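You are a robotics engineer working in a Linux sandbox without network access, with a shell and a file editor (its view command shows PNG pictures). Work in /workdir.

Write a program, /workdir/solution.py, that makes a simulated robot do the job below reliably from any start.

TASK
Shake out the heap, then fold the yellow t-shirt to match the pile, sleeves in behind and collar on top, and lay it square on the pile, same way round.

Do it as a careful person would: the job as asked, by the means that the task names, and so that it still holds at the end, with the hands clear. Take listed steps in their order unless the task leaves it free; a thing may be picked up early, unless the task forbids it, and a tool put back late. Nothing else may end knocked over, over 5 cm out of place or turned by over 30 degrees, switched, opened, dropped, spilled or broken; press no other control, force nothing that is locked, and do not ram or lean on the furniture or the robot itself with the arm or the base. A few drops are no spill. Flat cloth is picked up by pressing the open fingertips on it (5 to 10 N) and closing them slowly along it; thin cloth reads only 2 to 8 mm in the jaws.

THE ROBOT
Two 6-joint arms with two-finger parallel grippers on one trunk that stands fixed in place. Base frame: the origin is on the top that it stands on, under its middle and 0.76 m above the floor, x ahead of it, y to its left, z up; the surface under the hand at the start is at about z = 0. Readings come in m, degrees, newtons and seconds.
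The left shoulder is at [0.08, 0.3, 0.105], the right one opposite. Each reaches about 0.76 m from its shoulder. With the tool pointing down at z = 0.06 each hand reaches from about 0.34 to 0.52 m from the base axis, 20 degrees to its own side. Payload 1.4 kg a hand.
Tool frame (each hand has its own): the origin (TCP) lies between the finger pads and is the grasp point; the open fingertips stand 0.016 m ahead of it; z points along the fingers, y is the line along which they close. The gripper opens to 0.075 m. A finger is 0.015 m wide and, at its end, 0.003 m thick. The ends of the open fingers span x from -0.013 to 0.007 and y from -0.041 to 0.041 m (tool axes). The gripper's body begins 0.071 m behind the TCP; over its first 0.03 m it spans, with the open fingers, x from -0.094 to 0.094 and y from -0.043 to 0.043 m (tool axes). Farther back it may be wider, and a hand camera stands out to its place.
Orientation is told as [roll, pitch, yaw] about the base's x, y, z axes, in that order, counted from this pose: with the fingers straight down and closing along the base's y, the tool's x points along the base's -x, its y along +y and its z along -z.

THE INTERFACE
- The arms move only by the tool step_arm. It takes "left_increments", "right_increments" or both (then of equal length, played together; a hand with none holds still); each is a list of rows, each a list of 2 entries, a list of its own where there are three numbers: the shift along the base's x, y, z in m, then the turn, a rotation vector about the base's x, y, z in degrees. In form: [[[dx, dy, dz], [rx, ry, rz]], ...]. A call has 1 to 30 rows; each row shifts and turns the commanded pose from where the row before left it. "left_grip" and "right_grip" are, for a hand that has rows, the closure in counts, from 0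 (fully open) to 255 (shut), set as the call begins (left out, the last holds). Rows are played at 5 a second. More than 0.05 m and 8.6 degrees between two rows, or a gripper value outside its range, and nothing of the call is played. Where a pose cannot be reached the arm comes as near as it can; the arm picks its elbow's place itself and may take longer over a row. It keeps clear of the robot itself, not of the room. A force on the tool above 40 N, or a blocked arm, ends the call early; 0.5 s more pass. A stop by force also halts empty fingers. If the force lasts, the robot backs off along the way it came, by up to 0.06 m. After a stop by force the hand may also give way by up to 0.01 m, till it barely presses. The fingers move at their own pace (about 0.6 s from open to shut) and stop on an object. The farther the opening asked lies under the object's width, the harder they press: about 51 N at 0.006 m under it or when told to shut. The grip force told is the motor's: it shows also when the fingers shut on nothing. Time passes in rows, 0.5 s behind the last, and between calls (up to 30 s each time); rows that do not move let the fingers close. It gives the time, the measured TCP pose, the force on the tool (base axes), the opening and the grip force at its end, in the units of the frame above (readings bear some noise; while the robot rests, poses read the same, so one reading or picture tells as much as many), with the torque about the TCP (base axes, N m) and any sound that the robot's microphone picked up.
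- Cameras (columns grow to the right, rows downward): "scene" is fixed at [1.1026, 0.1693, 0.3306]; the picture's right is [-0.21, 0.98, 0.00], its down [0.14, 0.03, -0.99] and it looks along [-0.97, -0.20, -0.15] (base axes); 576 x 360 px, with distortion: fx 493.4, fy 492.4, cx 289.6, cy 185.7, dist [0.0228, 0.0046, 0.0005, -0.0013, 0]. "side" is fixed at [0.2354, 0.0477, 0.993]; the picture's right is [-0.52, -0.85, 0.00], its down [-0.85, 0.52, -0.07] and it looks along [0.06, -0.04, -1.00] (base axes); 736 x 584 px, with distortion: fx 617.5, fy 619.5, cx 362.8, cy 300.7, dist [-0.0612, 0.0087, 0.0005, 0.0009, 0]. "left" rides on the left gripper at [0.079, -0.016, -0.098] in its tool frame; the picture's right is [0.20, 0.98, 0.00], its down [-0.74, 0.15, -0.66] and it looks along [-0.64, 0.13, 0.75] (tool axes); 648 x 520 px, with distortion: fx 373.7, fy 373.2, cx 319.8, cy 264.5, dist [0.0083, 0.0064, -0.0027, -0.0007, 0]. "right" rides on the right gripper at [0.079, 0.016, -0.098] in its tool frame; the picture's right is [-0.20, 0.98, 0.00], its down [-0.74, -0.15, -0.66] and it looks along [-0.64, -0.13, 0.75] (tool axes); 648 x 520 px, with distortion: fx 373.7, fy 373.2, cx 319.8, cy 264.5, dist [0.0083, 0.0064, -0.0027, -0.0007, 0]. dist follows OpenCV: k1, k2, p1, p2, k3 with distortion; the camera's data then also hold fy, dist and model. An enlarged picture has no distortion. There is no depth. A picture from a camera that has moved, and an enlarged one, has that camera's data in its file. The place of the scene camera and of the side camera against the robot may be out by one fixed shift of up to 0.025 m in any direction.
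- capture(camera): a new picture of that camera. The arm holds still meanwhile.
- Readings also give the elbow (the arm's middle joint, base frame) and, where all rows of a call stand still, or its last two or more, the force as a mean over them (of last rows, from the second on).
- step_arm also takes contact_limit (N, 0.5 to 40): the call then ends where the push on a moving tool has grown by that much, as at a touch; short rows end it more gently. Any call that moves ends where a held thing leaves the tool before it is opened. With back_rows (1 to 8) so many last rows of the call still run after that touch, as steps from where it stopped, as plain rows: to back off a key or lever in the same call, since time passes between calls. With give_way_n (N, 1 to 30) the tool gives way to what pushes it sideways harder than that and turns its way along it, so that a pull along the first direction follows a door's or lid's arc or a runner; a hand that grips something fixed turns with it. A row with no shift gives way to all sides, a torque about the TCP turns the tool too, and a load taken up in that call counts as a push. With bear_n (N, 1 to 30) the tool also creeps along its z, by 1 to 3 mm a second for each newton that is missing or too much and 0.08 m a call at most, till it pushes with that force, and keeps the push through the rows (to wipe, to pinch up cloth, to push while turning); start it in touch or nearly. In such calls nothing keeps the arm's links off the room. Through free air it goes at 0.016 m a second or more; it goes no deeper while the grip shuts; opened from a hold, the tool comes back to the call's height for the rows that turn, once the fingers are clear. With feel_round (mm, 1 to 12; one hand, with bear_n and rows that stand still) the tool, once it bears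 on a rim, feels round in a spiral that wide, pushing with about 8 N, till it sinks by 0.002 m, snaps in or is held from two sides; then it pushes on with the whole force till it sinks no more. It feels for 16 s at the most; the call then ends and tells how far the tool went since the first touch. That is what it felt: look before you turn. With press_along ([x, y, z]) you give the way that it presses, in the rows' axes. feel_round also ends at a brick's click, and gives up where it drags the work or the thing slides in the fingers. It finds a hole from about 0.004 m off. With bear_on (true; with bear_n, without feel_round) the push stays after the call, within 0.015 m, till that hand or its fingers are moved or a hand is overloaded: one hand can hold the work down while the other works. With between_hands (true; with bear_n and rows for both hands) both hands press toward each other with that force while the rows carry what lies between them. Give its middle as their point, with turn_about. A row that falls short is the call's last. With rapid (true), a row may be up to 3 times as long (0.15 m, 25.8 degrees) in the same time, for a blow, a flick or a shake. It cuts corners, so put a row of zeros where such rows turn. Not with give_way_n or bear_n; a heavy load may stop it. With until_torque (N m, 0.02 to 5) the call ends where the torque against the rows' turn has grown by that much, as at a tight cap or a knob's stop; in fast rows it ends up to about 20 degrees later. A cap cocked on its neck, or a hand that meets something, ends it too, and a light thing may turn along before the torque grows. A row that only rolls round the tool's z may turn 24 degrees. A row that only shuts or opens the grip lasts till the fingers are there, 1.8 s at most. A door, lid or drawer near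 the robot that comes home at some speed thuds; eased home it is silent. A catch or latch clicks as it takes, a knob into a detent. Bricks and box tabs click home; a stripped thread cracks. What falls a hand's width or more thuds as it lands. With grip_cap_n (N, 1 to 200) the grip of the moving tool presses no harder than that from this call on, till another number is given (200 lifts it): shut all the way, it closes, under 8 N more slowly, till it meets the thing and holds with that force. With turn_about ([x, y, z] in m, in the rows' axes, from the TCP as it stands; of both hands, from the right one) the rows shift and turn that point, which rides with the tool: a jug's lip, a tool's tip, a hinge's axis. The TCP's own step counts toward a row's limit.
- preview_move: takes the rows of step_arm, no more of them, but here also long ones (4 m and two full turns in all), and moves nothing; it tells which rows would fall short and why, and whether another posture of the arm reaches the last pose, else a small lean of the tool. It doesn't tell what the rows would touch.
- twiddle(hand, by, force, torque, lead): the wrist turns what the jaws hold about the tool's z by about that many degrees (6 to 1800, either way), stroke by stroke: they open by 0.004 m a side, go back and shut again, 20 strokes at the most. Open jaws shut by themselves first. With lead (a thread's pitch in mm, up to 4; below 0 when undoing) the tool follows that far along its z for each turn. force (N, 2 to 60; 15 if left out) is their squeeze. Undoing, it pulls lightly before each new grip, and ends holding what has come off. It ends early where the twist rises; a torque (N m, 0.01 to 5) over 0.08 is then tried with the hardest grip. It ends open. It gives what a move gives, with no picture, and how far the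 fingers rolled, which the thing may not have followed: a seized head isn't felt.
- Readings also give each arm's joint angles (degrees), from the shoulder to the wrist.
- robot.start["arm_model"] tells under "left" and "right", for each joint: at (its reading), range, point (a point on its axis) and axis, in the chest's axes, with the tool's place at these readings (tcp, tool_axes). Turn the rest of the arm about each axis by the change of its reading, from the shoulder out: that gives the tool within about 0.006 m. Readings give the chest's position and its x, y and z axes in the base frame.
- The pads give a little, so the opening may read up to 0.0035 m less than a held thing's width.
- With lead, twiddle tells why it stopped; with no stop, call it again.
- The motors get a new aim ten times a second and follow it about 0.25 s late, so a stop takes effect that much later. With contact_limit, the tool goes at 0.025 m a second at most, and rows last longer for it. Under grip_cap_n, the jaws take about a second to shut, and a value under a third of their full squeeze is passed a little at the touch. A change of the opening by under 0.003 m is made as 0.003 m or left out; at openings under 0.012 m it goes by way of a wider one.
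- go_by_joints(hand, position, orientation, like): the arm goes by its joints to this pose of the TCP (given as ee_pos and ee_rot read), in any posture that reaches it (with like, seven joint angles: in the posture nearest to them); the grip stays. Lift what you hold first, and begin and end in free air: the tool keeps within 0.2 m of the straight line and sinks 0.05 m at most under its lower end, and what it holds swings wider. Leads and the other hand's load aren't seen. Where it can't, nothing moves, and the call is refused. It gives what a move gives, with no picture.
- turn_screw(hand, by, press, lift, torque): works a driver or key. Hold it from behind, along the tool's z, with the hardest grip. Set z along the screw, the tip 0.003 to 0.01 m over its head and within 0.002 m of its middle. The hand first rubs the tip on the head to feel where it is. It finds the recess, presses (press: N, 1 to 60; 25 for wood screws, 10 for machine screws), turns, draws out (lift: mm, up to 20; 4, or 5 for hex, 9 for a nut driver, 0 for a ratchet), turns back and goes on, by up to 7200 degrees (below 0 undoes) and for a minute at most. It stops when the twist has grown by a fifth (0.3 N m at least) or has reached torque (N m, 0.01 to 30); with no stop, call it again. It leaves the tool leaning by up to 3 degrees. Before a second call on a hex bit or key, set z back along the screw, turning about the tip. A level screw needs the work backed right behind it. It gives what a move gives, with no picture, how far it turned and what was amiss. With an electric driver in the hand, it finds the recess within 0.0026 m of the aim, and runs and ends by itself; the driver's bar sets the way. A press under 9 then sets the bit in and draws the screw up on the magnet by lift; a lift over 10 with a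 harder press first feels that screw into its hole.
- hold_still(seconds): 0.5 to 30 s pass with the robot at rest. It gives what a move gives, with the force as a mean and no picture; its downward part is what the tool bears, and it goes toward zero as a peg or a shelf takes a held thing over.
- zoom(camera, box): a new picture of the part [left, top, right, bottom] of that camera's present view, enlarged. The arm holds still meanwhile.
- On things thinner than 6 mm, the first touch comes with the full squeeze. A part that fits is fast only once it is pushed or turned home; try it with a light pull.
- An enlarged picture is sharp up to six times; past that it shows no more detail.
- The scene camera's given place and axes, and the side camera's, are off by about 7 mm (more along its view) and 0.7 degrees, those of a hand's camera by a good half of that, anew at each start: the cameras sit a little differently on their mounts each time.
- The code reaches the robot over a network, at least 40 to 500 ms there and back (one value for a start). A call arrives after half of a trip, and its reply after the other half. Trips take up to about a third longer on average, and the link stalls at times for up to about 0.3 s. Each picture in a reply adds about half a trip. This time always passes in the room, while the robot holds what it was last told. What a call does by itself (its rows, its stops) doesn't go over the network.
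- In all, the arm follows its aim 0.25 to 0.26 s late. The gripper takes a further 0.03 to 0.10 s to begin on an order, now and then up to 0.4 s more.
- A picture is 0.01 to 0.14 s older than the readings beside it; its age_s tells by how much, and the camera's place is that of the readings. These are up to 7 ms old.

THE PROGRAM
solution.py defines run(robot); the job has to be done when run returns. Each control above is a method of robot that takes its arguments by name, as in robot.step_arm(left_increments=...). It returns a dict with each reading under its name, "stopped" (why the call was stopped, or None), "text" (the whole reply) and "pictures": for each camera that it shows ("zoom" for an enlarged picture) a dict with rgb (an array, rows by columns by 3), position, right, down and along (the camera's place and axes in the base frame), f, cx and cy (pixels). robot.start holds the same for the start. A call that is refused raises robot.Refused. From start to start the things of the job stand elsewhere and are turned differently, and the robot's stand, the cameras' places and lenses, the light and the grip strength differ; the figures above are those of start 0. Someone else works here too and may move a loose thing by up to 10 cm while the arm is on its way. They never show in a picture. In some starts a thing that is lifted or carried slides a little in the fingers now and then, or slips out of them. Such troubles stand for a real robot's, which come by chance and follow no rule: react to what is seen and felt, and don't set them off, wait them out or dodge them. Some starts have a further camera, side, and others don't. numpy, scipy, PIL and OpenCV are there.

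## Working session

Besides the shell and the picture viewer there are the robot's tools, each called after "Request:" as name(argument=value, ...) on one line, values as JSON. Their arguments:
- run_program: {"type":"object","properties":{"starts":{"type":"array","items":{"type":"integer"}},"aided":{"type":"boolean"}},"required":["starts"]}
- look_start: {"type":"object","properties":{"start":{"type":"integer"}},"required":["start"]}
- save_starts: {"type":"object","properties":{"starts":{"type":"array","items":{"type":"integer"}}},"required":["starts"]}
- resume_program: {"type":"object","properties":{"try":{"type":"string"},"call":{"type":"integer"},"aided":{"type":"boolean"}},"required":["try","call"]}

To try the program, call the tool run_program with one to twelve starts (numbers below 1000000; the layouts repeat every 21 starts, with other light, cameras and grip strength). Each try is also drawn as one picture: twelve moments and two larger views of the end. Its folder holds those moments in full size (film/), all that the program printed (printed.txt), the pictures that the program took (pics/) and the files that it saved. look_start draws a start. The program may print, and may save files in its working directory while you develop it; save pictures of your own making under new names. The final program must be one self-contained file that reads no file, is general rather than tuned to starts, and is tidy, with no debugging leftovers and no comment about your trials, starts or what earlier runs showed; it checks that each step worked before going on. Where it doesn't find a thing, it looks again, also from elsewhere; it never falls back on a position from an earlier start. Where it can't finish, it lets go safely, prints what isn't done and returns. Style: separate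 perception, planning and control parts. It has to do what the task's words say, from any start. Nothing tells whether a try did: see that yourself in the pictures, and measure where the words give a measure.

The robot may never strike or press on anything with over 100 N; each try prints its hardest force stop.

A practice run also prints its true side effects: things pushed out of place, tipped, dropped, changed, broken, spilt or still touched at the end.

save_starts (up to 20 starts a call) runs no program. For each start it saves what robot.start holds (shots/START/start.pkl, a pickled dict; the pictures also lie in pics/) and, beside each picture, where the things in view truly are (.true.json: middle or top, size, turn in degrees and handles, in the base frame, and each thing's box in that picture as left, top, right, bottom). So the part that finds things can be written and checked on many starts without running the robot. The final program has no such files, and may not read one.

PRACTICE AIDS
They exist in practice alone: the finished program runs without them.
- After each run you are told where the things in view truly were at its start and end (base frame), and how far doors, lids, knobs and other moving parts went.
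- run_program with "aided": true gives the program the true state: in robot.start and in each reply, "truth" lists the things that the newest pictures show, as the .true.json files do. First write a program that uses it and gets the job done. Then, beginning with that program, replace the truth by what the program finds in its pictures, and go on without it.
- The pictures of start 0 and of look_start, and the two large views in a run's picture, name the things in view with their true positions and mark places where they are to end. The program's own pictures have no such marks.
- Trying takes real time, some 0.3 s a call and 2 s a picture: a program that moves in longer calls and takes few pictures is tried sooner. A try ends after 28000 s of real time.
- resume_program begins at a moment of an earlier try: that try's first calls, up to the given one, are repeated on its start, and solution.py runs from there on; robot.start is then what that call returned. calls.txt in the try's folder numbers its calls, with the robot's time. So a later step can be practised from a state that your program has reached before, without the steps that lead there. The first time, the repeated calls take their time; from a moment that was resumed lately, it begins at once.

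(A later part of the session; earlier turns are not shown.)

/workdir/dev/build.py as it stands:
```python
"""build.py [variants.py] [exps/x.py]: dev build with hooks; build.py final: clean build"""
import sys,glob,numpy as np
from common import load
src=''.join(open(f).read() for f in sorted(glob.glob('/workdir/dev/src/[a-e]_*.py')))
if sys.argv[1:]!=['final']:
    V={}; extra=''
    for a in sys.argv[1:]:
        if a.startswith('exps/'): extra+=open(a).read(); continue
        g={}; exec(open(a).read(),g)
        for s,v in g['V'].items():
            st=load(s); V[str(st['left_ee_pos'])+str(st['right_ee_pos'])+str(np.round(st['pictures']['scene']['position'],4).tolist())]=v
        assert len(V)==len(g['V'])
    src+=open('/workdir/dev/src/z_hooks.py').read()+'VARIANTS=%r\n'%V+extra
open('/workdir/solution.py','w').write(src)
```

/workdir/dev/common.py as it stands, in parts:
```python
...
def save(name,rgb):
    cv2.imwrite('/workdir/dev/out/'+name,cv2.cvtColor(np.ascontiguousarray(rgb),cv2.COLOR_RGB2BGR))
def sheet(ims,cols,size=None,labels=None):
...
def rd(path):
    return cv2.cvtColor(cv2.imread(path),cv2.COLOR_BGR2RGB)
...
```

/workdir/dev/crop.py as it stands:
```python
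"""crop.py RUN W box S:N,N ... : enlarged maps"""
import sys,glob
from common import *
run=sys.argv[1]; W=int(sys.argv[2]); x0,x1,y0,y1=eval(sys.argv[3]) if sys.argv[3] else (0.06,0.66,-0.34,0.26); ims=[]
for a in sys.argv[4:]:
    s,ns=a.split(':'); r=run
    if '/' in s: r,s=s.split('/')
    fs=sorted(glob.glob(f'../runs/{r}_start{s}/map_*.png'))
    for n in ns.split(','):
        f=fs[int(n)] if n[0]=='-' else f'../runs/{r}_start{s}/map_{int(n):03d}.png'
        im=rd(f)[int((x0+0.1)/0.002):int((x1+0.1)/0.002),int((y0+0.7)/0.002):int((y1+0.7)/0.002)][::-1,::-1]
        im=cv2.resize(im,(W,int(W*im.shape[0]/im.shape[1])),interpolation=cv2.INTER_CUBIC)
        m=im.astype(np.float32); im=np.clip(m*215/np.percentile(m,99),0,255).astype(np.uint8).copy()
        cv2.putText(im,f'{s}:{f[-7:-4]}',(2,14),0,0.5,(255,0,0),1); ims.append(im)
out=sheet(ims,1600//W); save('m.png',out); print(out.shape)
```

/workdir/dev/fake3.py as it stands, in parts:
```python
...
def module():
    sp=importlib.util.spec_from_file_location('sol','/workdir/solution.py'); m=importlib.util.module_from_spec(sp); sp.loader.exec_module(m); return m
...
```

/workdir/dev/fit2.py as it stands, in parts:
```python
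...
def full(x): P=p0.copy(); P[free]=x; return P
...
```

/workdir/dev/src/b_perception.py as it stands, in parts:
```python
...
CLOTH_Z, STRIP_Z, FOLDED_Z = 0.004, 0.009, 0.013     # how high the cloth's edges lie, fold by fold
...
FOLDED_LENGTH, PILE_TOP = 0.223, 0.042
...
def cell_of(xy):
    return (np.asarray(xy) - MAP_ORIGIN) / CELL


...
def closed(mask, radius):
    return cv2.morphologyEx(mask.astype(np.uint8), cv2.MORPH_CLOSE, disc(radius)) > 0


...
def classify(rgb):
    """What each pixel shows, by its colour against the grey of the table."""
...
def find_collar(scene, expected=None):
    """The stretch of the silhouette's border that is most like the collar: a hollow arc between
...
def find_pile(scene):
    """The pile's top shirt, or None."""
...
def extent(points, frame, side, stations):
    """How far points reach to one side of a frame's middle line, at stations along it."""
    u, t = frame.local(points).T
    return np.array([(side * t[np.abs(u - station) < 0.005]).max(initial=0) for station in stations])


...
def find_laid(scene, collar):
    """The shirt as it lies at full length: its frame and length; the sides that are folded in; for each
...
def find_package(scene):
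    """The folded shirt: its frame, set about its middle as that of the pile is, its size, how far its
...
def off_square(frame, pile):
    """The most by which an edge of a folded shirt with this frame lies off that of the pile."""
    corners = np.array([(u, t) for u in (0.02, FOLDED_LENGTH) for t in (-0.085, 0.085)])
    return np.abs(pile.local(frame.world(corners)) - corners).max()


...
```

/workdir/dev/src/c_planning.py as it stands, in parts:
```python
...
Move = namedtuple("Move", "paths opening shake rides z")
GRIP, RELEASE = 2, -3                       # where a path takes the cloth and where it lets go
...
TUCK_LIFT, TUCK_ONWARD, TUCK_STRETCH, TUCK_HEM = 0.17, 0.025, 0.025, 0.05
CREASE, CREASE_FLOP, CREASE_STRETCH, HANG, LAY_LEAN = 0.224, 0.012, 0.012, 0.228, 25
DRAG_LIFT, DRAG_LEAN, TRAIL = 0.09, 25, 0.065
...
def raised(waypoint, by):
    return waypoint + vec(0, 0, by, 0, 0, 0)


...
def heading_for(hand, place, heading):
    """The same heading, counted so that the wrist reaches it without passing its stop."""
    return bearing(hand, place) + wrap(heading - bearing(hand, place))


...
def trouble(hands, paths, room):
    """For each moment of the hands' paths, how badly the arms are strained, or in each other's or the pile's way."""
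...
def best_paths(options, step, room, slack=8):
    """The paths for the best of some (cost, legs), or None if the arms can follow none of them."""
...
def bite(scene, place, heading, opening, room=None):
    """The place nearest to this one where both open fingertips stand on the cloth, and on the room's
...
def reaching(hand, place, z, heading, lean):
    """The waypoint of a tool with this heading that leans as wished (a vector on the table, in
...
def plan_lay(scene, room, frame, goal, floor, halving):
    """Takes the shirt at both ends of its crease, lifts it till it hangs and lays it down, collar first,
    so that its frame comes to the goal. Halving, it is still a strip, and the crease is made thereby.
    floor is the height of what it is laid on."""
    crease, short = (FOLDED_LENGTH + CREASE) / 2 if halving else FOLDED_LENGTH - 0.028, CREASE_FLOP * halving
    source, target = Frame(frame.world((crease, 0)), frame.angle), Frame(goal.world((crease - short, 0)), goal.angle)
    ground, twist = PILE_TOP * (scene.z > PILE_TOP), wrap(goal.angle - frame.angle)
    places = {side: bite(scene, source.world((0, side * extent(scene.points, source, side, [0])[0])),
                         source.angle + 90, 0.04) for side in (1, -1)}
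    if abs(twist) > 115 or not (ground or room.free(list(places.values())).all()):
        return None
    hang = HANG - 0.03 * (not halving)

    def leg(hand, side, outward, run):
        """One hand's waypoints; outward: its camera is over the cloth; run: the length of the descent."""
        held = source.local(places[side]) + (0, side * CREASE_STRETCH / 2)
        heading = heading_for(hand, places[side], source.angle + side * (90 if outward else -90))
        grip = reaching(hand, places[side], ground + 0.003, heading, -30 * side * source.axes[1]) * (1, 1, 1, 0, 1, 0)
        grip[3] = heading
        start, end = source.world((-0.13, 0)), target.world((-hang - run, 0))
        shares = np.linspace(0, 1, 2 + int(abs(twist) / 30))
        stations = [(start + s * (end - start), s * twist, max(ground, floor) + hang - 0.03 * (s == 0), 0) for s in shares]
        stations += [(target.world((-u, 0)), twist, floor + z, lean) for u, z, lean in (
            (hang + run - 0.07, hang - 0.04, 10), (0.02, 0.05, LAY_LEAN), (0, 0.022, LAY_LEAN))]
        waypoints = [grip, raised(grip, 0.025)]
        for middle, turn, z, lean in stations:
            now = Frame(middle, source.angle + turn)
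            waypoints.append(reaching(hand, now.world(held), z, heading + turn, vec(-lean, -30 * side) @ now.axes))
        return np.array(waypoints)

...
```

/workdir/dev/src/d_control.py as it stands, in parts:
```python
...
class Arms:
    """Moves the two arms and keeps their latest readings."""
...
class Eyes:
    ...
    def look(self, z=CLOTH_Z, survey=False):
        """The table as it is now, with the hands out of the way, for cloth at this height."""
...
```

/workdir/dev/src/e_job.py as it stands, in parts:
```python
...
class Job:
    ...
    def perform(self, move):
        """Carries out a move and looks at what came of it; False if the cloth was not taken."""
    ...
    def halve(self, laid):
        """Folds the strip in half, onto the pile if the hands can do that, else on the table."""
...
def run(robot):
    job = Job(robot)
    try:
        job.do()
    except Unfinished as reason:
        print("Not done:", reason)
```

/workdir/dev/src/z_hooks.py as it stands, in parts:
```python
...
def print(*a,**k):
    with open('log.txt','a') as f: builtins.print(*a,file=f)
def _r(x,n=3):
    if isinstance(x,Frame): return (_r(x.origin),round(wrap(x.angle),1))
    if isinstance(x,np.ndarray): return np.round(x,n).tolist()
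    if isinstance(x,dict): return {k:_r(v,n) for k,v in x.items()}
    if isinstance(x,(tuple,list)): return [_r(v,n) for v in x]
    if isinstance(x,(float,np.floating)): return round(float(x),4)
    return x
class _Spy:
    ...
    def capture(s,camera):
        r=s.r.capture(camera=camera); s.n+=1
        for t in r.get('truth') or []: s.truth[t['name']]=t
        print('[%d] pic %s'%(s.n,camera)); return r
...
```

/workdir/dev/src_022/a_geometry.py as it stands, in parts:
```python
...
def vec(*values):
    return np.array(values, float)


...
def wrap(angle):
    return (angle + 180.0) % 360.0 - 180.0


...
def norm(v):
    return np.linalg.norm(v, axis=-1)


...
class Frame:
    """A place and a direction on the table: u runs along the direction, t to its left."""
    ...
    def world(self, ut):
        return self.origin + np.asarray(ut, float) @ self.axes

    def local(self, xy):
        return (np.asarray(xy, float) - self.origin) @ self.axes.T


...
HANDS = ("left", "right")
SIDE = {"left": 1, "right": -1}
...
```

```bash
cd /workdir/dev; python3 crop.py 023 266 "(0.1,0.6,-0.3,0.2)" 32:89,101 33:65,81 38:65,77 016/2:33,49 21:66 22:66 24:80 28:126; cat exps/e[3-6].py | head -80; grep -E 'carry|pinch|release|\] ' ../runs/016_start2/log.txt | tail -18 | cut -c1-220
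```

```text
(528, 1596, 3)
ARM_GAP=0.03
def paced(legs, step):
    """Each hand's waypoints, filled in so that no step is longer than this or turns by much."""
    legs = np.array(list(legs.values()))
    paths = [legs[:, 0]]
    for start, end in zip(legs.swapaxes(0, 1), legs.swapaxes(0, 1)[1:]):
        count = math.ceil(max(norm((end - start)[:, :3]).max() / step, norm((end - start)[:, 3:]).max() / 8, 0.1))
        paths += list(np.linspace(start, end, count + 1)[1:])
    return np.stack(paths, 1)


def trouble(hands, paths, room):
    """For each moment of the hands' paths, how badly the arms are strained or in each other's or the pile's way."""
    total, arms = 0, []
    for hand, path in zip(hands, paths):
        tip, rot = path[..., :3], attitude(*np.moveaxis(path[..., 3:], -1, 0))
        arms.append(balls(hand, tip, rot))
        stretched = np.interp(tip[..., 2], (0.02, 0.08), (44, 28)) - joints_for(hand, tip, rot)[0][..., 2]
        gripper, radii = arms[-1][..., -11:, :], BALL_RADII[-11:]
        on_pile = np.minimum(0.015 - sample(room.pile, gripper[..., :2]), PILE_TOP + 0.01 - gripper[..., 2]) + radii
        total = (total + strain(hand, tip, rot) ** 2 + np.maximum(stretched / 2, 0) ** 2
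                 + (np.maximum(200 * on_pile, 0) ** 2).sum(-1))
    if len(arms) == 2:
        gaps = norm(arms[0][..., None, :] - arms[1][..., None, :, :]) - BALL_RADII[:, None] - BALL_RADII
        total = total + (np.maximum(300 * (ARM_GAP - gaps), 0) ** 2 + np.maximum(60 * (2 * ARM_GAP - gaps), 0) ** 2).sum((-1, -2))
    return total


GRIP = 2
def backed(hand, waypoint, up):
    out = max(up - 0.05, 0) * np.clip((0.26 - norm(waypoint[:2] - BASE[hand])) / 0.1, 0, 1)
    return waypoint + way(out * unit(bearing(hand, waypoint)), up, 0)


def suited(legs, step, room, stiffness=(0.03, 0.02, 0.02), slack=8):
    """Paths through the waypoints, with the tools turned and leant as little as keeps them out of trouble;
    what that costs, and the worst trouble left. The fingertips stay level at the first waypoint."""
    wished = paced(legs, step)
    wished = np.array([[backed(hand, path[0], 0.13), backed(hand, path[0], HOVER), *path,
                        backed(hand, path[-1], 0.04), backed(hand, path[-1], 0.11)] for hand, path in zip(legs, wished)])
    hands, count = wished.shape[:2]
    weights = np.tile(stiffness, (count, 1))
    weights[GRIP] = 1.5 / slack, 0.03, 2
    probes = np.vstack([np.zeros(3 * hands), 0.05 * np.eye(3 * hands)]).reshape(-1, hands, 1, 3).swapaxes(0, 1)

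    def changed(change):
        return np.concatenate([np.zeros_like(change), change], -1)

    def cost(x):
        change = x.reshape(hands, count, 3)
        troubles = trouble(legs, wished[:, None] + changed(change[:, None] + probes), room)
        slope = (troubles[1:] - troubles[0]).reshape(hands, 3, count).swapaxes(1, 2) / 0.05
        bend = np.diff(change, axis=1)
        return (troubles[0].sum() + ((weights * change) ** 2).sum() + 0.02 * (bend ** 2).sum(),
                (slope + 2 * weights ** 2 * change - 0.04 * np.diff(bend, axis=1, prepend=0, append=0)).ravel())

    best = optimize.minimize(cost, np.zeros(hands * count * 3), jac=True, method="L-BFGS-B", bounds=[(-80, 80)] * (hands * count * 3), options={"maxiter": 80, "ftol": 1e-4})
    paths = wished + changed(best.x.reshape(hands, count, 3))
    return dict(zip(legs, paths)), best.fun / count, math.sqrt(trouble(legs, paths, room).max())

def tuck_legs(frame, side, hands, onward=0.005, ufar=0.42):
    legs = {}
    for hand, u in zip(hands, (0.045, ufar)):
        line = fold_line(u)
        grip = level_grip(hand, frame.world((u, side * line)), [frame.angle], 15)[0]
        legs[hand] = [way(frame.world((u, side * (line + t))), z, frame.angle if z else grip[3], grip[4], -side * roll)
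                      for t, z, roll in ((0, 0, 0), (-0.005, 0.025, 0), (-0.125, 0.17, 10), (-0.10, 0.115, 20), (-0.04, 0.05, 20), (onward, 0.014, 20))]
    return legs

def half_legs(frame, half=0.072, back=0.16, onward=0.03):
    legs = {}
    for hand in HANDS:
        s = SIDE[hand]; sense = 1 if abs(wrap(frame.angle)) < 90 else -1
        heading = wrap(2*frame.angle)/2 - 90 * s
        legs[hand] = [way(frame.world((0.225 + u, s * sense * half)), z, heading, 30, -s * sense * roll)
                      for u, z, roll in ((0, 0, 0), (-0.005, 0.025, 0), (-back, 0.225, 0), (0.035 - back, 0.16, 10), (-0.035, 0.06, 20), (onward, 0.02, 20))]
    return legs
Move = namedtuple("Move", "paths opening shake rides")
def best_move(options, opening, step, room, rides=True, **k):
    paths, cost, worst = min((suited(legs, step, room, **k) for legs in options), key=lambda r: r[1] + r[2])
[34] hover   t=153.2 w=280 |l14 [0.363,0.036,0.052] [0,-25,-90] F[0,-1,1] g0.0401 |r14 [0.36,-0.108,0.052] [0,-41,89] F[3,0,3] g0.0401  
[35] pic left
[36] pic right
[37] pinch   t=154.6 w=285 |l1 [0.364,0.025,0.014] [0,-24,-91] F[-3,2,0] g0.0401 |r1 [0.36,-0.095,0.012] [1,-40,89] F[1,-1,2] g0.0401  
[38] pinch   t=156.1 w=292 |l4 [0.364,0.024,0.013] [0,-25,-91] F[1,0,6] g0.0398 |r4 [0.362,-0.093,0.011] [0,-41,89] F[0,-1,4] g0.0401  
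[39] pinch   t=158.9 w=313 |l3 [0.368,0.021,0.012] [2,-26,-91] F[0,1,8] g0.0048 |r3 [0.365,-0.088,0.01] [-2,-43,90] F[-1,-1,8] g0.0037  
[40] carry   t=161.5 w=350 |l10 [0.196,0.029,0.212] [-2,-31,-90] F[4,-2,4] g0.0048 |r10 [0.196,-0.099,0.211] [2,-31,88] F[2,-1,-2] g0.0037  
[41] carry   t=162.4 w=371 |l1 [0.201,0.026,0.232] [0,-33,-91] F[0,1,-4] g0.0048 |r1 [0.201,-0.092,0.231] [-1,-33,89] F[-1,0,-3] g0.0037  
[42] pic scene
[43] pic side
[44] carry   t=165.7 w=415 |l11 [0.396,0.023,0.03] [-14,-32,-88] F[3,-2,1] g0.0048 |r11 [0.385,-0.094,0.026] [16,-35,87] F[-6,-2,-1] g0.0037  
[45] pic scene
[46] pic side
[47] release t=168.1 w=436 |l6 [0.396,0.025,0.137] [-13,-34,-88] F[-7,2,-3] g0.0258 |r6 [0.39,-0.094,0.132] [12,-36,87] F[7,2,2] g0.0258  
[48] park    t=171.5 w=439 |l13 [0.354,0.296,0.34] [-6,55,132] F[1,4,4] g0.0 |r13 [0.354,-0.296,0.342] [8,56,-131] F[1,1,-1] g0.0  
[49] pic side
    LOOK 49 views 1 area 0.0453 centre [0.311, -0.037] shift [-0.008, -0.005] TRUTH c [0.312, -0.032, 0.016] top 0.043 open 0.29 neck [0.203, -0.038, 0.002]
[50] pic scene
```

View /workdir/dev/out/m.png

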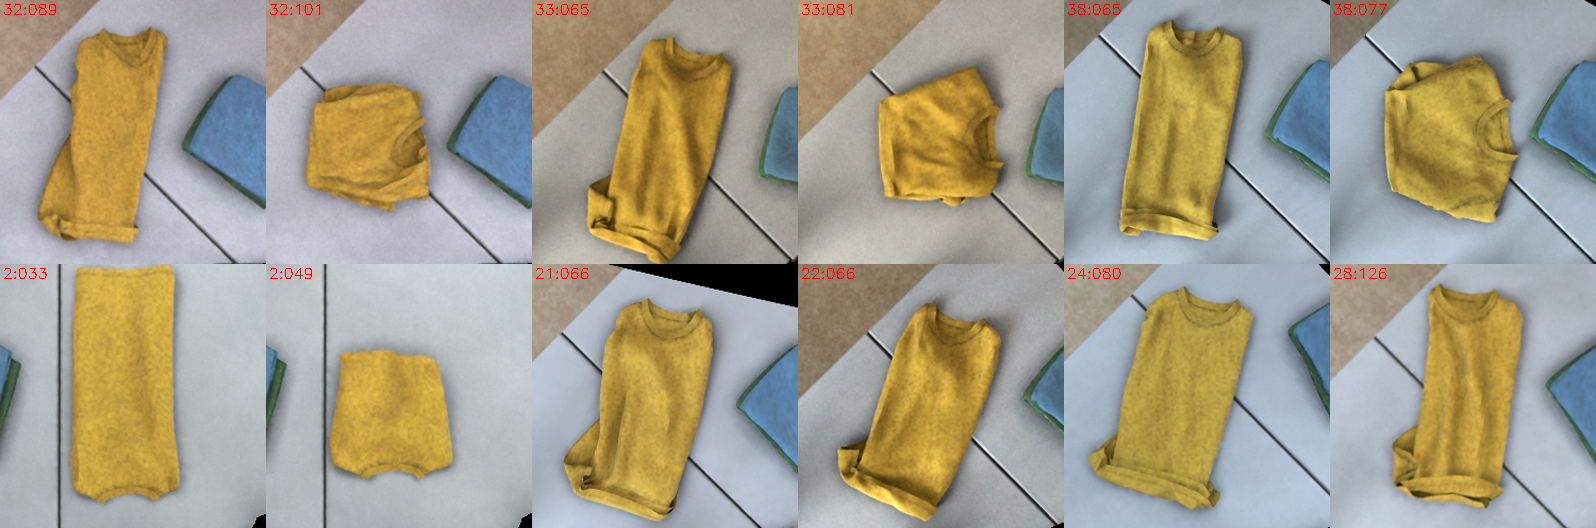

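```bash
cd /workdir/dev; ls ../runs/016_start2/pics | tail -8; python3 - <<'EOF'
from common import *
import glob
fs=sorted(glob.glob('../runs/016_start2/pics/*.png'))
sel=[f for f in fs if 'scene' in f or 'side' in f][-6:]
ims=[]
for f in sel:
    im=rd(f); print(f,im.shape)
    im=im[90:340,130:430] if 'scene' in f else im[130:380,230:530]
    ims.append(cv2.resize(im,(530,440),interpolation=cv2.INTER_CUBIC))
save('m.png',sheet(ims,3))
EOF
```

```text
116_scene.json
116_scene.png
117_side.json
117_side.png
120_side.json
120_side.png
121_scene.json
121_scene.png
../runs/016_start2/pics/113_scene.png (360, 576, 3)
../runs/016_start2/pics/114_side.png (584, 736, 3)
../runs/016_start2/pics/116_scene.png (360, 576, 3)
../runs/016_start2/pics/117_side.png (584, 736, 3)
../runs/016_start2/pics/120_side.png (584, 736, 3)
../runs/016_start2/pics/121_scene.png (360, 576, 3)
```

View /workdir/dev/out/m.png

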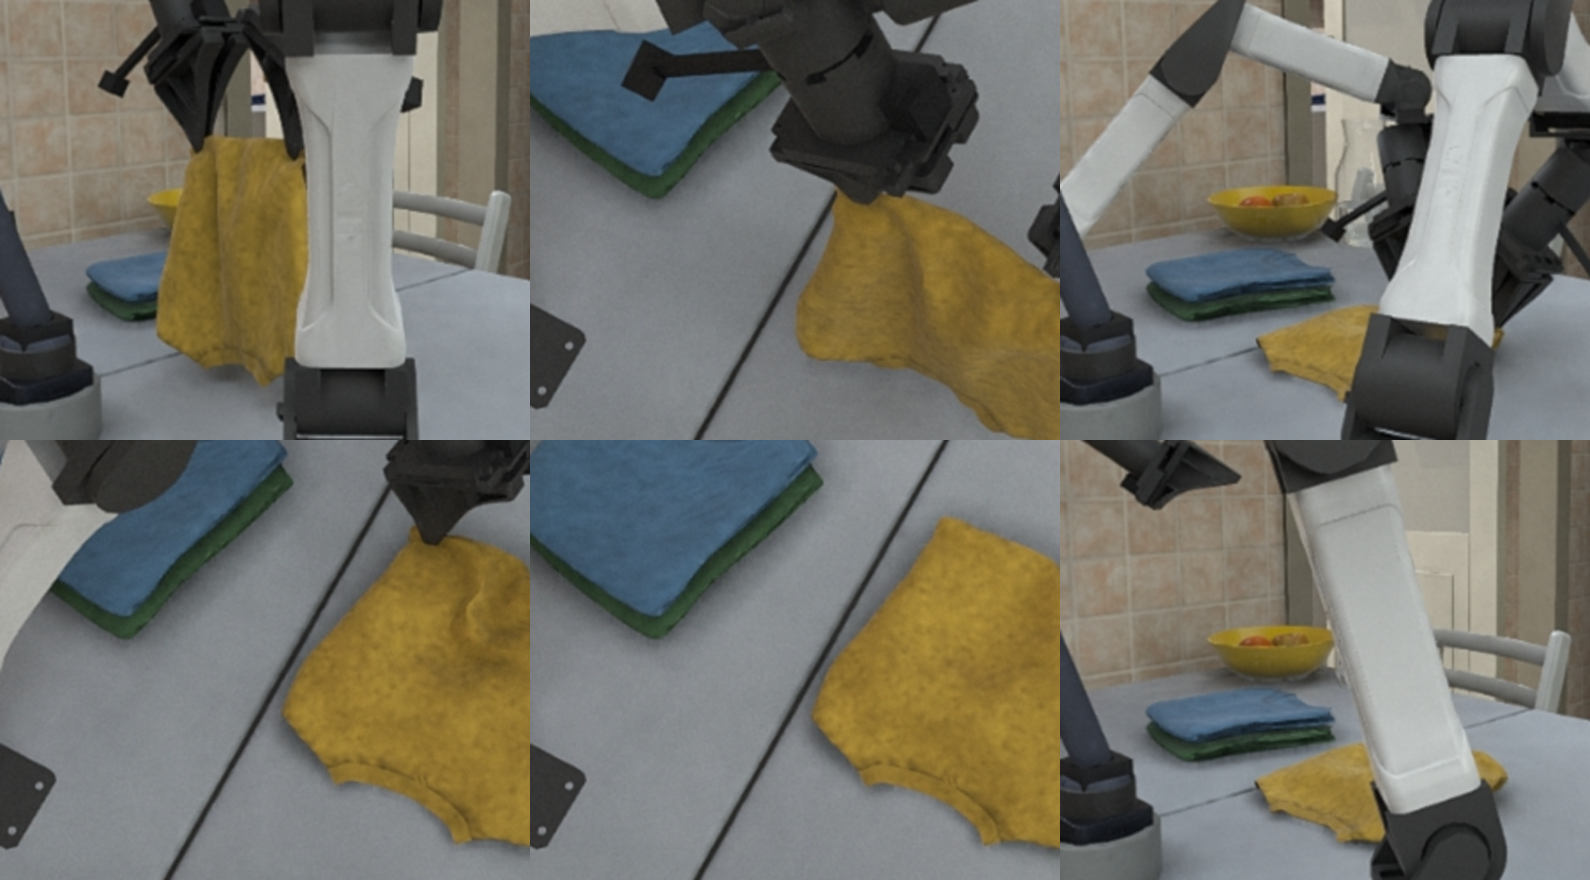

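```bash
cd /workdir/dev; python3 - <<'EOF'
p='src/c_planning.py'; s=open(p).read()
s=s.replace("CREASE, CREASE_FLOP, CREASE_STRETCH, HANG, LAY_LEAN = 0.224, 0.012, 0.012, 0.228, 25","CREASE, CREASE_FLOP, CREASE_STRETCH, HANG, LAY_LEAN = 0.224, 0.012, 0.0, 0.228, 25\nCREASE_INSET, CREASE_TILT = 0.03, 30")
s=s.replace("side * extent(scene.points, source, side, [0])[0])),","side * (extent(scene.points, source, side, [0])[0] - CREASE_INSET))),")
s=s.replace("-30 * side","-CREASE_TILT * side")
open(p,'w').write(s)
EOF
cat > exps/e8.py <<'EOF'
def begin(robot,z=CLOTH_Z,shift=(0,0)):
    job=Job(robot); job.eyes.shift=vec(*shift); job.scene=job.eyes.look(z,survey=True); return job
_carry=Arms.carry
def _carry2(self,paths):
    if not SNAP: return _carry(self,paths)
    z=next(iter(paths.values()))[:,2]; top=int(np.flatnonzero(z>z.max()-0.004)[-1])+1
    _carry(self,{h:p[:top] for h,p in paths.items()}); self.robot.capture('scene'); self.robot.capture('side')
    return _carry(self,{h:p[top:] for h,p in paths.items()})
Arms.carry=_carry2
SNAP=True
def _run(robot):
    job=begin(robot,STRIP_Z,shift=SHIFT)
    laid=find_laid(job.scene,find_collar(job.scene))
    job.halve(laid); find_package(job.scene)
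EOF
grep LOOK ../runs/023_start47/log.txt | cut -c1-90; grep -A14 'LOOK 65' ../runs/023_start47/log.txt | cut -c1-200; head -70 ../runs/023_start47/calls.txt | tail -8
```

```text
    LOOK 4 views 1 area 0.0268 centre [0.224, 0.03] shift [0.0, 0.0] TRUTH c [0.229, 0.043
    LOOK 15 views 1 area 0.0574 centre [0.314, -0.032] shift [0.002, 0.006] TRUTH c [0.316
    LOOK 29 views 1 area 0.1126 centre [0.341, -0.008] shift [0.003, 0.006] TRUTH c [0.304
    LOOK 43 views 1 area 0.1346 centre [0.372, 0.008] shift [0.003, 0.004] TRUTH c [0.369,
    LOOK 54 views 1 area 0.0993 centre [0.359, 0.018] shift [0.003, 0.001] TRUTH c [0.359,
    LOOK 65 views 1 area 0.0699 centre [0.353, 0.007] shift [0.001, 0.006] TRUTH c [0.359,
    LOOK 81 views 1 area 0.0526 centre [0.297, 0.295] shift [0.001, 0.006] TRUTH c [0.3, 0
    LOOK 97 views 1 area 0.0304 centre [0.321, 0.376] shift [0.006, 0.006] TRUTH c [0.317,
    LOOK 102 views 1 area 0.0304 centre [0.321, 0.376] shift [0.006, 0.006] TRUTH c [0.317
    LOOK 65 views 1 area 0.0699 centre [0.353, 0.007] shift [0.001, 0.006] TRUTH c [0.359, 0.011, 0.009] top 0.041 open 0.48 neck [0.544, 0.019, 0.011] own [[0.186, 0.068, 0.002], [0.168, -0.06, 0.002
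    find_collar [([0.556,0.02],-174.8),4.257,0.0734]
    find_laid [([0.556,0.014],-178.0),0.4007,[1,-1],{1: 0.0073,-1: 0.0072},{1: -0.0023,-1: -0.0026},1.0]
    find_pile [([0.396,0.338],-159.8),1.0,0.0014,True]
    roomiest ([0.33,0.143],-90.0)
    suited (['left','right'],5.061)
    suited (['left','right'],5.1222)
    MOVE lay   cpu 2.9 {'l': [[0.33,0.09,0.0,91.15,-23.77,-0.07],[0.17,0.35,0.06,90.28,-16.46,8.41]],'r': [[0.34,-0.07,0.0,92.05,30.23,0.07],[0.23,0.18,0.06,118.13,29.98,-27.89]]}
[66] hover   t=122.3 w=1179 |l14 [0.331,0.085,0.055] [0,24,90] F[1,0,2] g0.04 |r14 [0.335,-0.073,0.056] [0,-31,91] F[5,0,2] g0.04  
[67] pic left
    offset_seen [[0.0,0.002],0.0005]
[68] pic right
    offset_seen [[0.0,0.002],0.0029]
[69] pinch   t=123.5 w=1188 |l1 [0.327,0.088,0.016] [0,24,91] F[0,0,1] g0.04 |r1 [0.334,-0.073,0.017] [0,-30,92] F[3,0,1] g0.04  
[70] pinch   t=125.0 w=1208 |l4 [0.33,0.088,0.01] [-1,24,91] F[0,0,2] g0.04 |r4 [0.335,-0.073,0.007] [0,-30,92] F[1,0,4] g0.0398  
63 112.6 s step_arm
64 115.2 s step_arm
65 115.3 s capture
66 122.3 s step_arm
67 122.4 s capture
68 122.6 s capture
69 123.5 s step_arm
70 125.0 s step_arm
```

```bash
cd /workdir/dev; echo "SHIFT=(0.001,0.006)" >> exps/e8.py; python3 build.py exps/e8.py
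```

```text
(no output)
```

Request:
resume_program(try="023_start47", call=65, aided=true)

```text
start 47: the program ran to its end; ended at 149 s after 19 calls; force stops 0; side effects: none; picture: runs/024_start47/film.png
truly, at the start (base frame, m): yellow t-shirt middle [0.229, 0.043, 0.033], its own corners (two of the hem, then the upper outer ends) [[0.153, 0.037, 0.002], [0.206, 0.045, 0.001], [0.267, -0.055, 0.001], [0.172, 0.115, 0.001]], the middle of its top edge [0.304, 0.012, 0.003], 18% lying open; folded blue t-shirt middle [0.299, 0.301, 0.031], turned -70.0 degrees; folded green t-shirt middle [0.301, 0.296, 0.01], turned -73.0 degrees; water carafe middle [0.66, 0.378, 0.105], turned 180.0 degrees; glass middle [0.657, 0.221, 0.045], turned -178.0 degrees; orange middle [0.57, 0.563, 0.038], turned -177.0 degrees; fruit bowl middle [0.605, 0.553, 0.036], turned -180.0 degrees; apple middle [0.642, 0.554, 0.037], turned -179.0 degrees
truly, at the end (base frame, m): yellow t-shirt middle [0.29, 0.29, 0.055], its own corners (two of the hem, then the upper outer ends) [[0.309, 0.4, 0.053], [0.357, 0.241, 0.043], [0.41, 0.258, 0.043], [0.343, 0.301, 0.053]], the middle of its top edge [0.383, 0.351, 0.045], 33% lying open; folded blue t-shirt middle [0.299, 0.301, 0.031], turned -70.0 degrees; folded green t-shirt middle [0.301, 0.296, 0.01], turned -73.0 degrees; water carafe middle [0.66, 0.378, 0.105], turned 180.0 degrees
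```

```bash
cd /workdir/dev; cat > ex.py <<'EOF'
"""ex.py RUN [box] : the scene pictures and the maps of a resumed try, and its log in short"""
import sys,glob,re
from common import *
d=glob.glob(f'../runs/{sys.argv[1]}_start*')[0]; x0,x1,y0,y1=eval(sys.argv[2]) if len(sys.argv)>2 and sys.argv[2] else (0.1,0.62,-0.1,0.42); W=400; ims=[]
pat=sys.argv[3] if len(sys.argv)>3 else 'MOVE|none|LOOK|find_package|find_laid|off_sq|carry|Error|Not done|STOP'
for l in open(d+'/log.txt'):
    if re.search(pat,l): print(l.rstrip()[:330])
for f in sorted(glob.glob(d+'/map_*.png'))[1:]:
    im=rd(f)[int((x0+0.1)/0.002):int((x1+0.1)/0.002),int((y0+0.7)/0.002):int((y1+0.7)/0.002)][::-1,::-1]
    im=cv2.resize(im,(W,W),interpolation=cv2.INTER_CUBIC); m=im.astype(np.float32); im=np.clip(m*215/np.percentile(m,99),0,255).astype(np.uint8).copy(); cv2.putText(im,f[-7:-4],(2,14),0,0.5,(255,0,0),1); ims.append(im)
fs=sorted(glob.glob(d+'/pics/*scene.png')); n=sum('pic scene' in l for l in open(d+'/log.txt'))
for f in fs[-n:]:
    im=rd(f); log=np.log(im.astype(np.float32)+6); ye=((log[...,1]-log[...,2]>0.58)&(log[...,0]-log[...,1]<0.4)&(log[...,0]>log[...,1])).astype(np.uint8)
    k,lab,st,ce=cv2.connectedComponentsWithStats(ye); c=ce[1+st[1:,4].argmax()] if k>1 else (288,180)
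    im=cv2.resize(cv2.getRectSubPix(im,(190,190),(float(c[0]),float(c[1]))),(W,W),interpolation=cv2.INTER_CUBIC); cv2.putText(im,f.split('/')[-1],(2,14),0,0.5,(255,0,0),1); ims.append(im)
save('m.png',sheet(ims,4))
EOF
python3 ex.py 024
```

```text
    LOOK 3 views 1 area 0.0700 centre [0.353, 0.008] shift [0.001, 0.006] TRUTH c [0.359, 0.011, 0.009] top 0.041 open 0.48 neck [0.544, 0.019, 0.011] own [[0.186, 0.068, 0.002], [0.168, -0.06, 0.002], [0.443, 0.003, 0.001], [0.458, -0.021, 0.007]]
    find_laid [([0.556,0.014],-178.0),0.3999,[1,-1],{1: 0.0075,-1: 0.0074},{1: -0.0011,-1: -0.002},1.0]
    MOVE lay   cpu 2.0 {'l': [[0.33,0.07,0.0,88.74,-25.3,0.03],[0.18,0.32,0.06,87.97,-27.23,4.4]],'r': [[0.33,-0.05,0.0,92.05,42.28,-0.03],[0.22,0.21,0.06,120.24,32.52,-29.36]]}
[10] carry   t=131.5 w=81 |l22 [0.415,0.418,0.252] [-38,25,112] F[-2,-4,-5] g0.0038 |r22 [0.454,0.291,0.256] [-76,-48,149] F[-8,-11,-5] g0.0034
[11] carry   t=132.5 w=90 |l1 [0.425,0.416,0.271] [-41,26,110] F[1,1,1] g0.0038 |r1 [0.466,0.3,0.276] [-81,-47,153] F[-9,-12,-6] g0.0034
[14] carry   t=136.4 w=133 |l15 [0.181,0.324,0.071] [3,28,88] F[1,3,0] g0.0037 |r15 [0.225,0.212,0.071] [-31,-33,121] F[0,2,1] g0.0034
    LOOK 18 views 1 area 0.0458 centre [0.29, 0.293] shift [0.001, 0.006] TRUTH c [0.29, 0.29, 0.055] top 0.08 open 0.33 neck [0.383, 0.351, 0.045] own [[0.309, 0.4, 0.053], [0.357, 0.241, 0.043], [0.41, 0.258, 0.043], [0.343, 0.301, 0.053]]
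    find_package [([0.392,0.331],-154.7),0.2251,0.2451,0.0107,True]
```

View /workdir/dev/out/m.png

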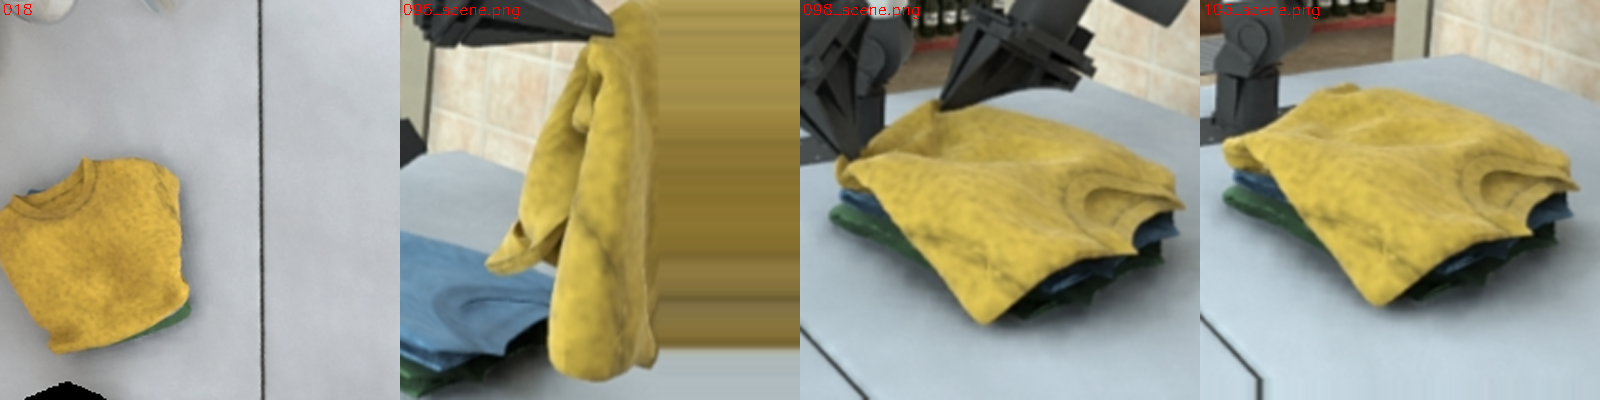

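```bash
cd /workdir/dev; cat > exps/e9.py <<'EOF'
def begin(robot,z=CLOTH_Z,shift=(0,0)):
    job=Job(robot); job.eyes.shift=vec(*shift); job.scene=job.eyes.look(z,survey=True); return job
_carry=Arms.carry
def _carry2(self,paths):
    if not SNAP: return _carry(self,paths)
    z=next(iter(paths.values()))[:,2]; top=int(np.flatnonzero(z>z.max()-0.004)[-1])+1
    _carry(self,{h:p[:top] for h,p in paths.items()}); self.robot.capture('scene')
    return _carry(self,{h:p[top:] for h,p in paths.items()})
Arms.carry=_carry2
SNAP=False
def two(scene,room,source,inset,stations,z,stretch=0.0,tilt=30,step=0.03,opening=0.04,slack=8):
    """stations: (frame, z, lean toward +u of the fingers)"""
    ground=PILE_TOP*(scene.z>PILE_TOP)
    places={side:bite(scene,source.world((0,side*(extent(scene.points,source,side,[0])[0]-inset))),source.angle+90,opening) for side in (1,-1)}
    def leg(hand,side,outward):
        held=source.local(places[side])+(0,side*stretch/2)
        heading=heading_for(hand,places[side],source.angle+side*(90 if outward else -90))
        grip=reaching(hand,places[side],ground+0.003,heading,-tilt*side*source.axes[1])*(1,1,1,0,1,0); grip[3]=heading
        return np.array([grip,raised(grip,0.025)]+[reaching(hand,now.world(held),zz,heading+wrap(now.angle-source.angle),vec(lean,-tilt*side)@now.axes) for now,zz,lean in stations])
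    options=[]
    for side in (1,-1):
        for legs in itertools.product(*[[leg(hand,side*SIDE[hand],o) for o in (False,True)] for hand in HANDS]):
            options.append((np.sqrt(trouble(HANDS,np.array(legs),room)).mean(),dict(zip(HANDS,legs))))
    options.sort(key=lambda o:o[0]); print('    rough',_r([o[0] for o in options[:3]]))
    paths=best_paths([(0,o[1]) for o in options[:2]],step,room,slack)
    print('    MOVE two',paths and str({h[0]:_r(p[[GRIP,RELEASE]],2) for h,p in paths.items()}).replace(', ',','))
    return paths and Move(paths,opening,False,True,z)
def along(f,u): return Frame(f.world((u,0)),f.angle)
def halve_low(job,laid,crease=0.212,h=0.17,back=0.15,onward=0.03,inset=0.03,**k):
    S=along(laid.frame,crease)
    return job.perform(two(job.scene,job.room,S,inset,[(along(S,u),z,l) for u,z,l in ((-back,h,0),(0.05-back,h-0.03,-10),(onward-0.04,0.055,-25),(onward,0.022,-25))],FOLDED_Z,**k))
def carry_sh(job,u=0.05,inset=0.018,hang=0.165,**k):
    pile=job.eyes.find_pile(job.scene); pk=find_package(job.scene); S=along(pk.frame,u); T=along(pile,u+0.005); tw=wrap(T.angle-S.angle)
    a,b=S.world((0.09,0)),T.world((hang+0.02,0)); sh=np.linspace(0,1,2+int(abs(tw)/30))
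    st=[(Frame(a+s*(b-a),S.angle+s*tw),PILE_TOP+hang+0.02-0.04*(s==0),0) for s in sh]
    st+=[(along(T,uu),PILE_TOP+z,l) for uu,z,l in ((hang-0.04,hang-0.03,10),(0.02,0.055,20),(0,0.025,20))]
    r=job.perform(two(job.scene,job.room,S,inset,st,PILE_TOP+FOLDED_Z,**k)); off_square(find_package(job.scene).frame,pile); return r
EOF
cat > exps/r.py <<'EOF'
def _run(robot):
    global SNAP
    job=begin(robot,STRIP_Z,shift=(0.001,0.006))
    halve_low(job,find_laid(job.scene,find_collar(job.scene)))
    SNAP=True; carry_sh(job)
EOF
python3 build.py exps/e9.py exps/r.py; cat > dry.py <<'EOF'
"""dry.py RUN:START:N : runs the dev build's _run on the stand-in, with the cloth taken from a map"""
import sys,os; import fake3; from fake3 import *
r,s,n=sys.argv[1].split(':'); d='/workdir/runs/fk_dry'; os.system(f'rm -rf {d}; mkdir -p {d}'); os.chdir(d); m=fake3.m=module(); f=F(int(s)%21)
im=rd(f'/workdir/runs/{r}_start{s}/map_{int(n):03d}.png'); c=m.cell_of(GRID).astype(np.float32); w=cv2.remap(im,c[...,1],c[...,0],cv2.INTER_LINEAR)
ye=m.closed(m.classify(w)==m.SHIRT,2)&(m.norm(GRID-(0.35,0))<0.33); f.cloth[:]=0; f.cloth[ye]=np.c_[w[ye],np.full(ye.sum(),255)]; f.G=m.Frame(eval(sys.argv[2])[:2],eval(sys.argv[2])[2]); f.acts=['x']
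m.run(f); print(f.acts,f.bad); os.system("grep -E 'MOVE|none|rough|suited|Error|Not done|File|find_pack' log.txt | cut -c1-250")
EOF
python3 dry.py 023:47:65 "(0.556,0.014,-178)"
```

```text
    rough [4.0223, 5.0502, 5.2423]
    suited (['left','right'],0.7351)
    MOVE two {'l': [[0.33,0.08,0.0,-87.94,30.36,0.0],[0.3,0.07,0.02,-97.28,34.08,24.83]],'r': [[0.33,-0.04,0.0,92.13,42.53,-0.01],[0.3,-0.04,0.02,101.43,40.86,-26.54]]}
    find_package [([0.505,0.019],-177.9),0.2201,0.1838,0.0009,True]
    rough [11.7464, 15.2242, 16.6735]
    suited (['left','right'],194.8765)
    suited (['left','right'],187.178)
    MOVE two None
  File "/workdir/solution.py", line 1672, in run
  File "/workdir/solution.py", line 1718, in _run
  File "/workdir/solution.py", line 1713, in carry_sh
    r=job.perform(two(job.scene,job.room,S,inset,st,PILE_TOP+FOLDED_Z,**k)); off_square(find_package(job.scene).frame,pile); return r
  File "/workdir/solution.py", line 1447, in perform
  File "/workdir/solution.py", line 1455, in handle
AttributeError: 'NoneType' object has no attribute 'paths'
['x', 'halve([0.51, 0.01], -178)'] []
```

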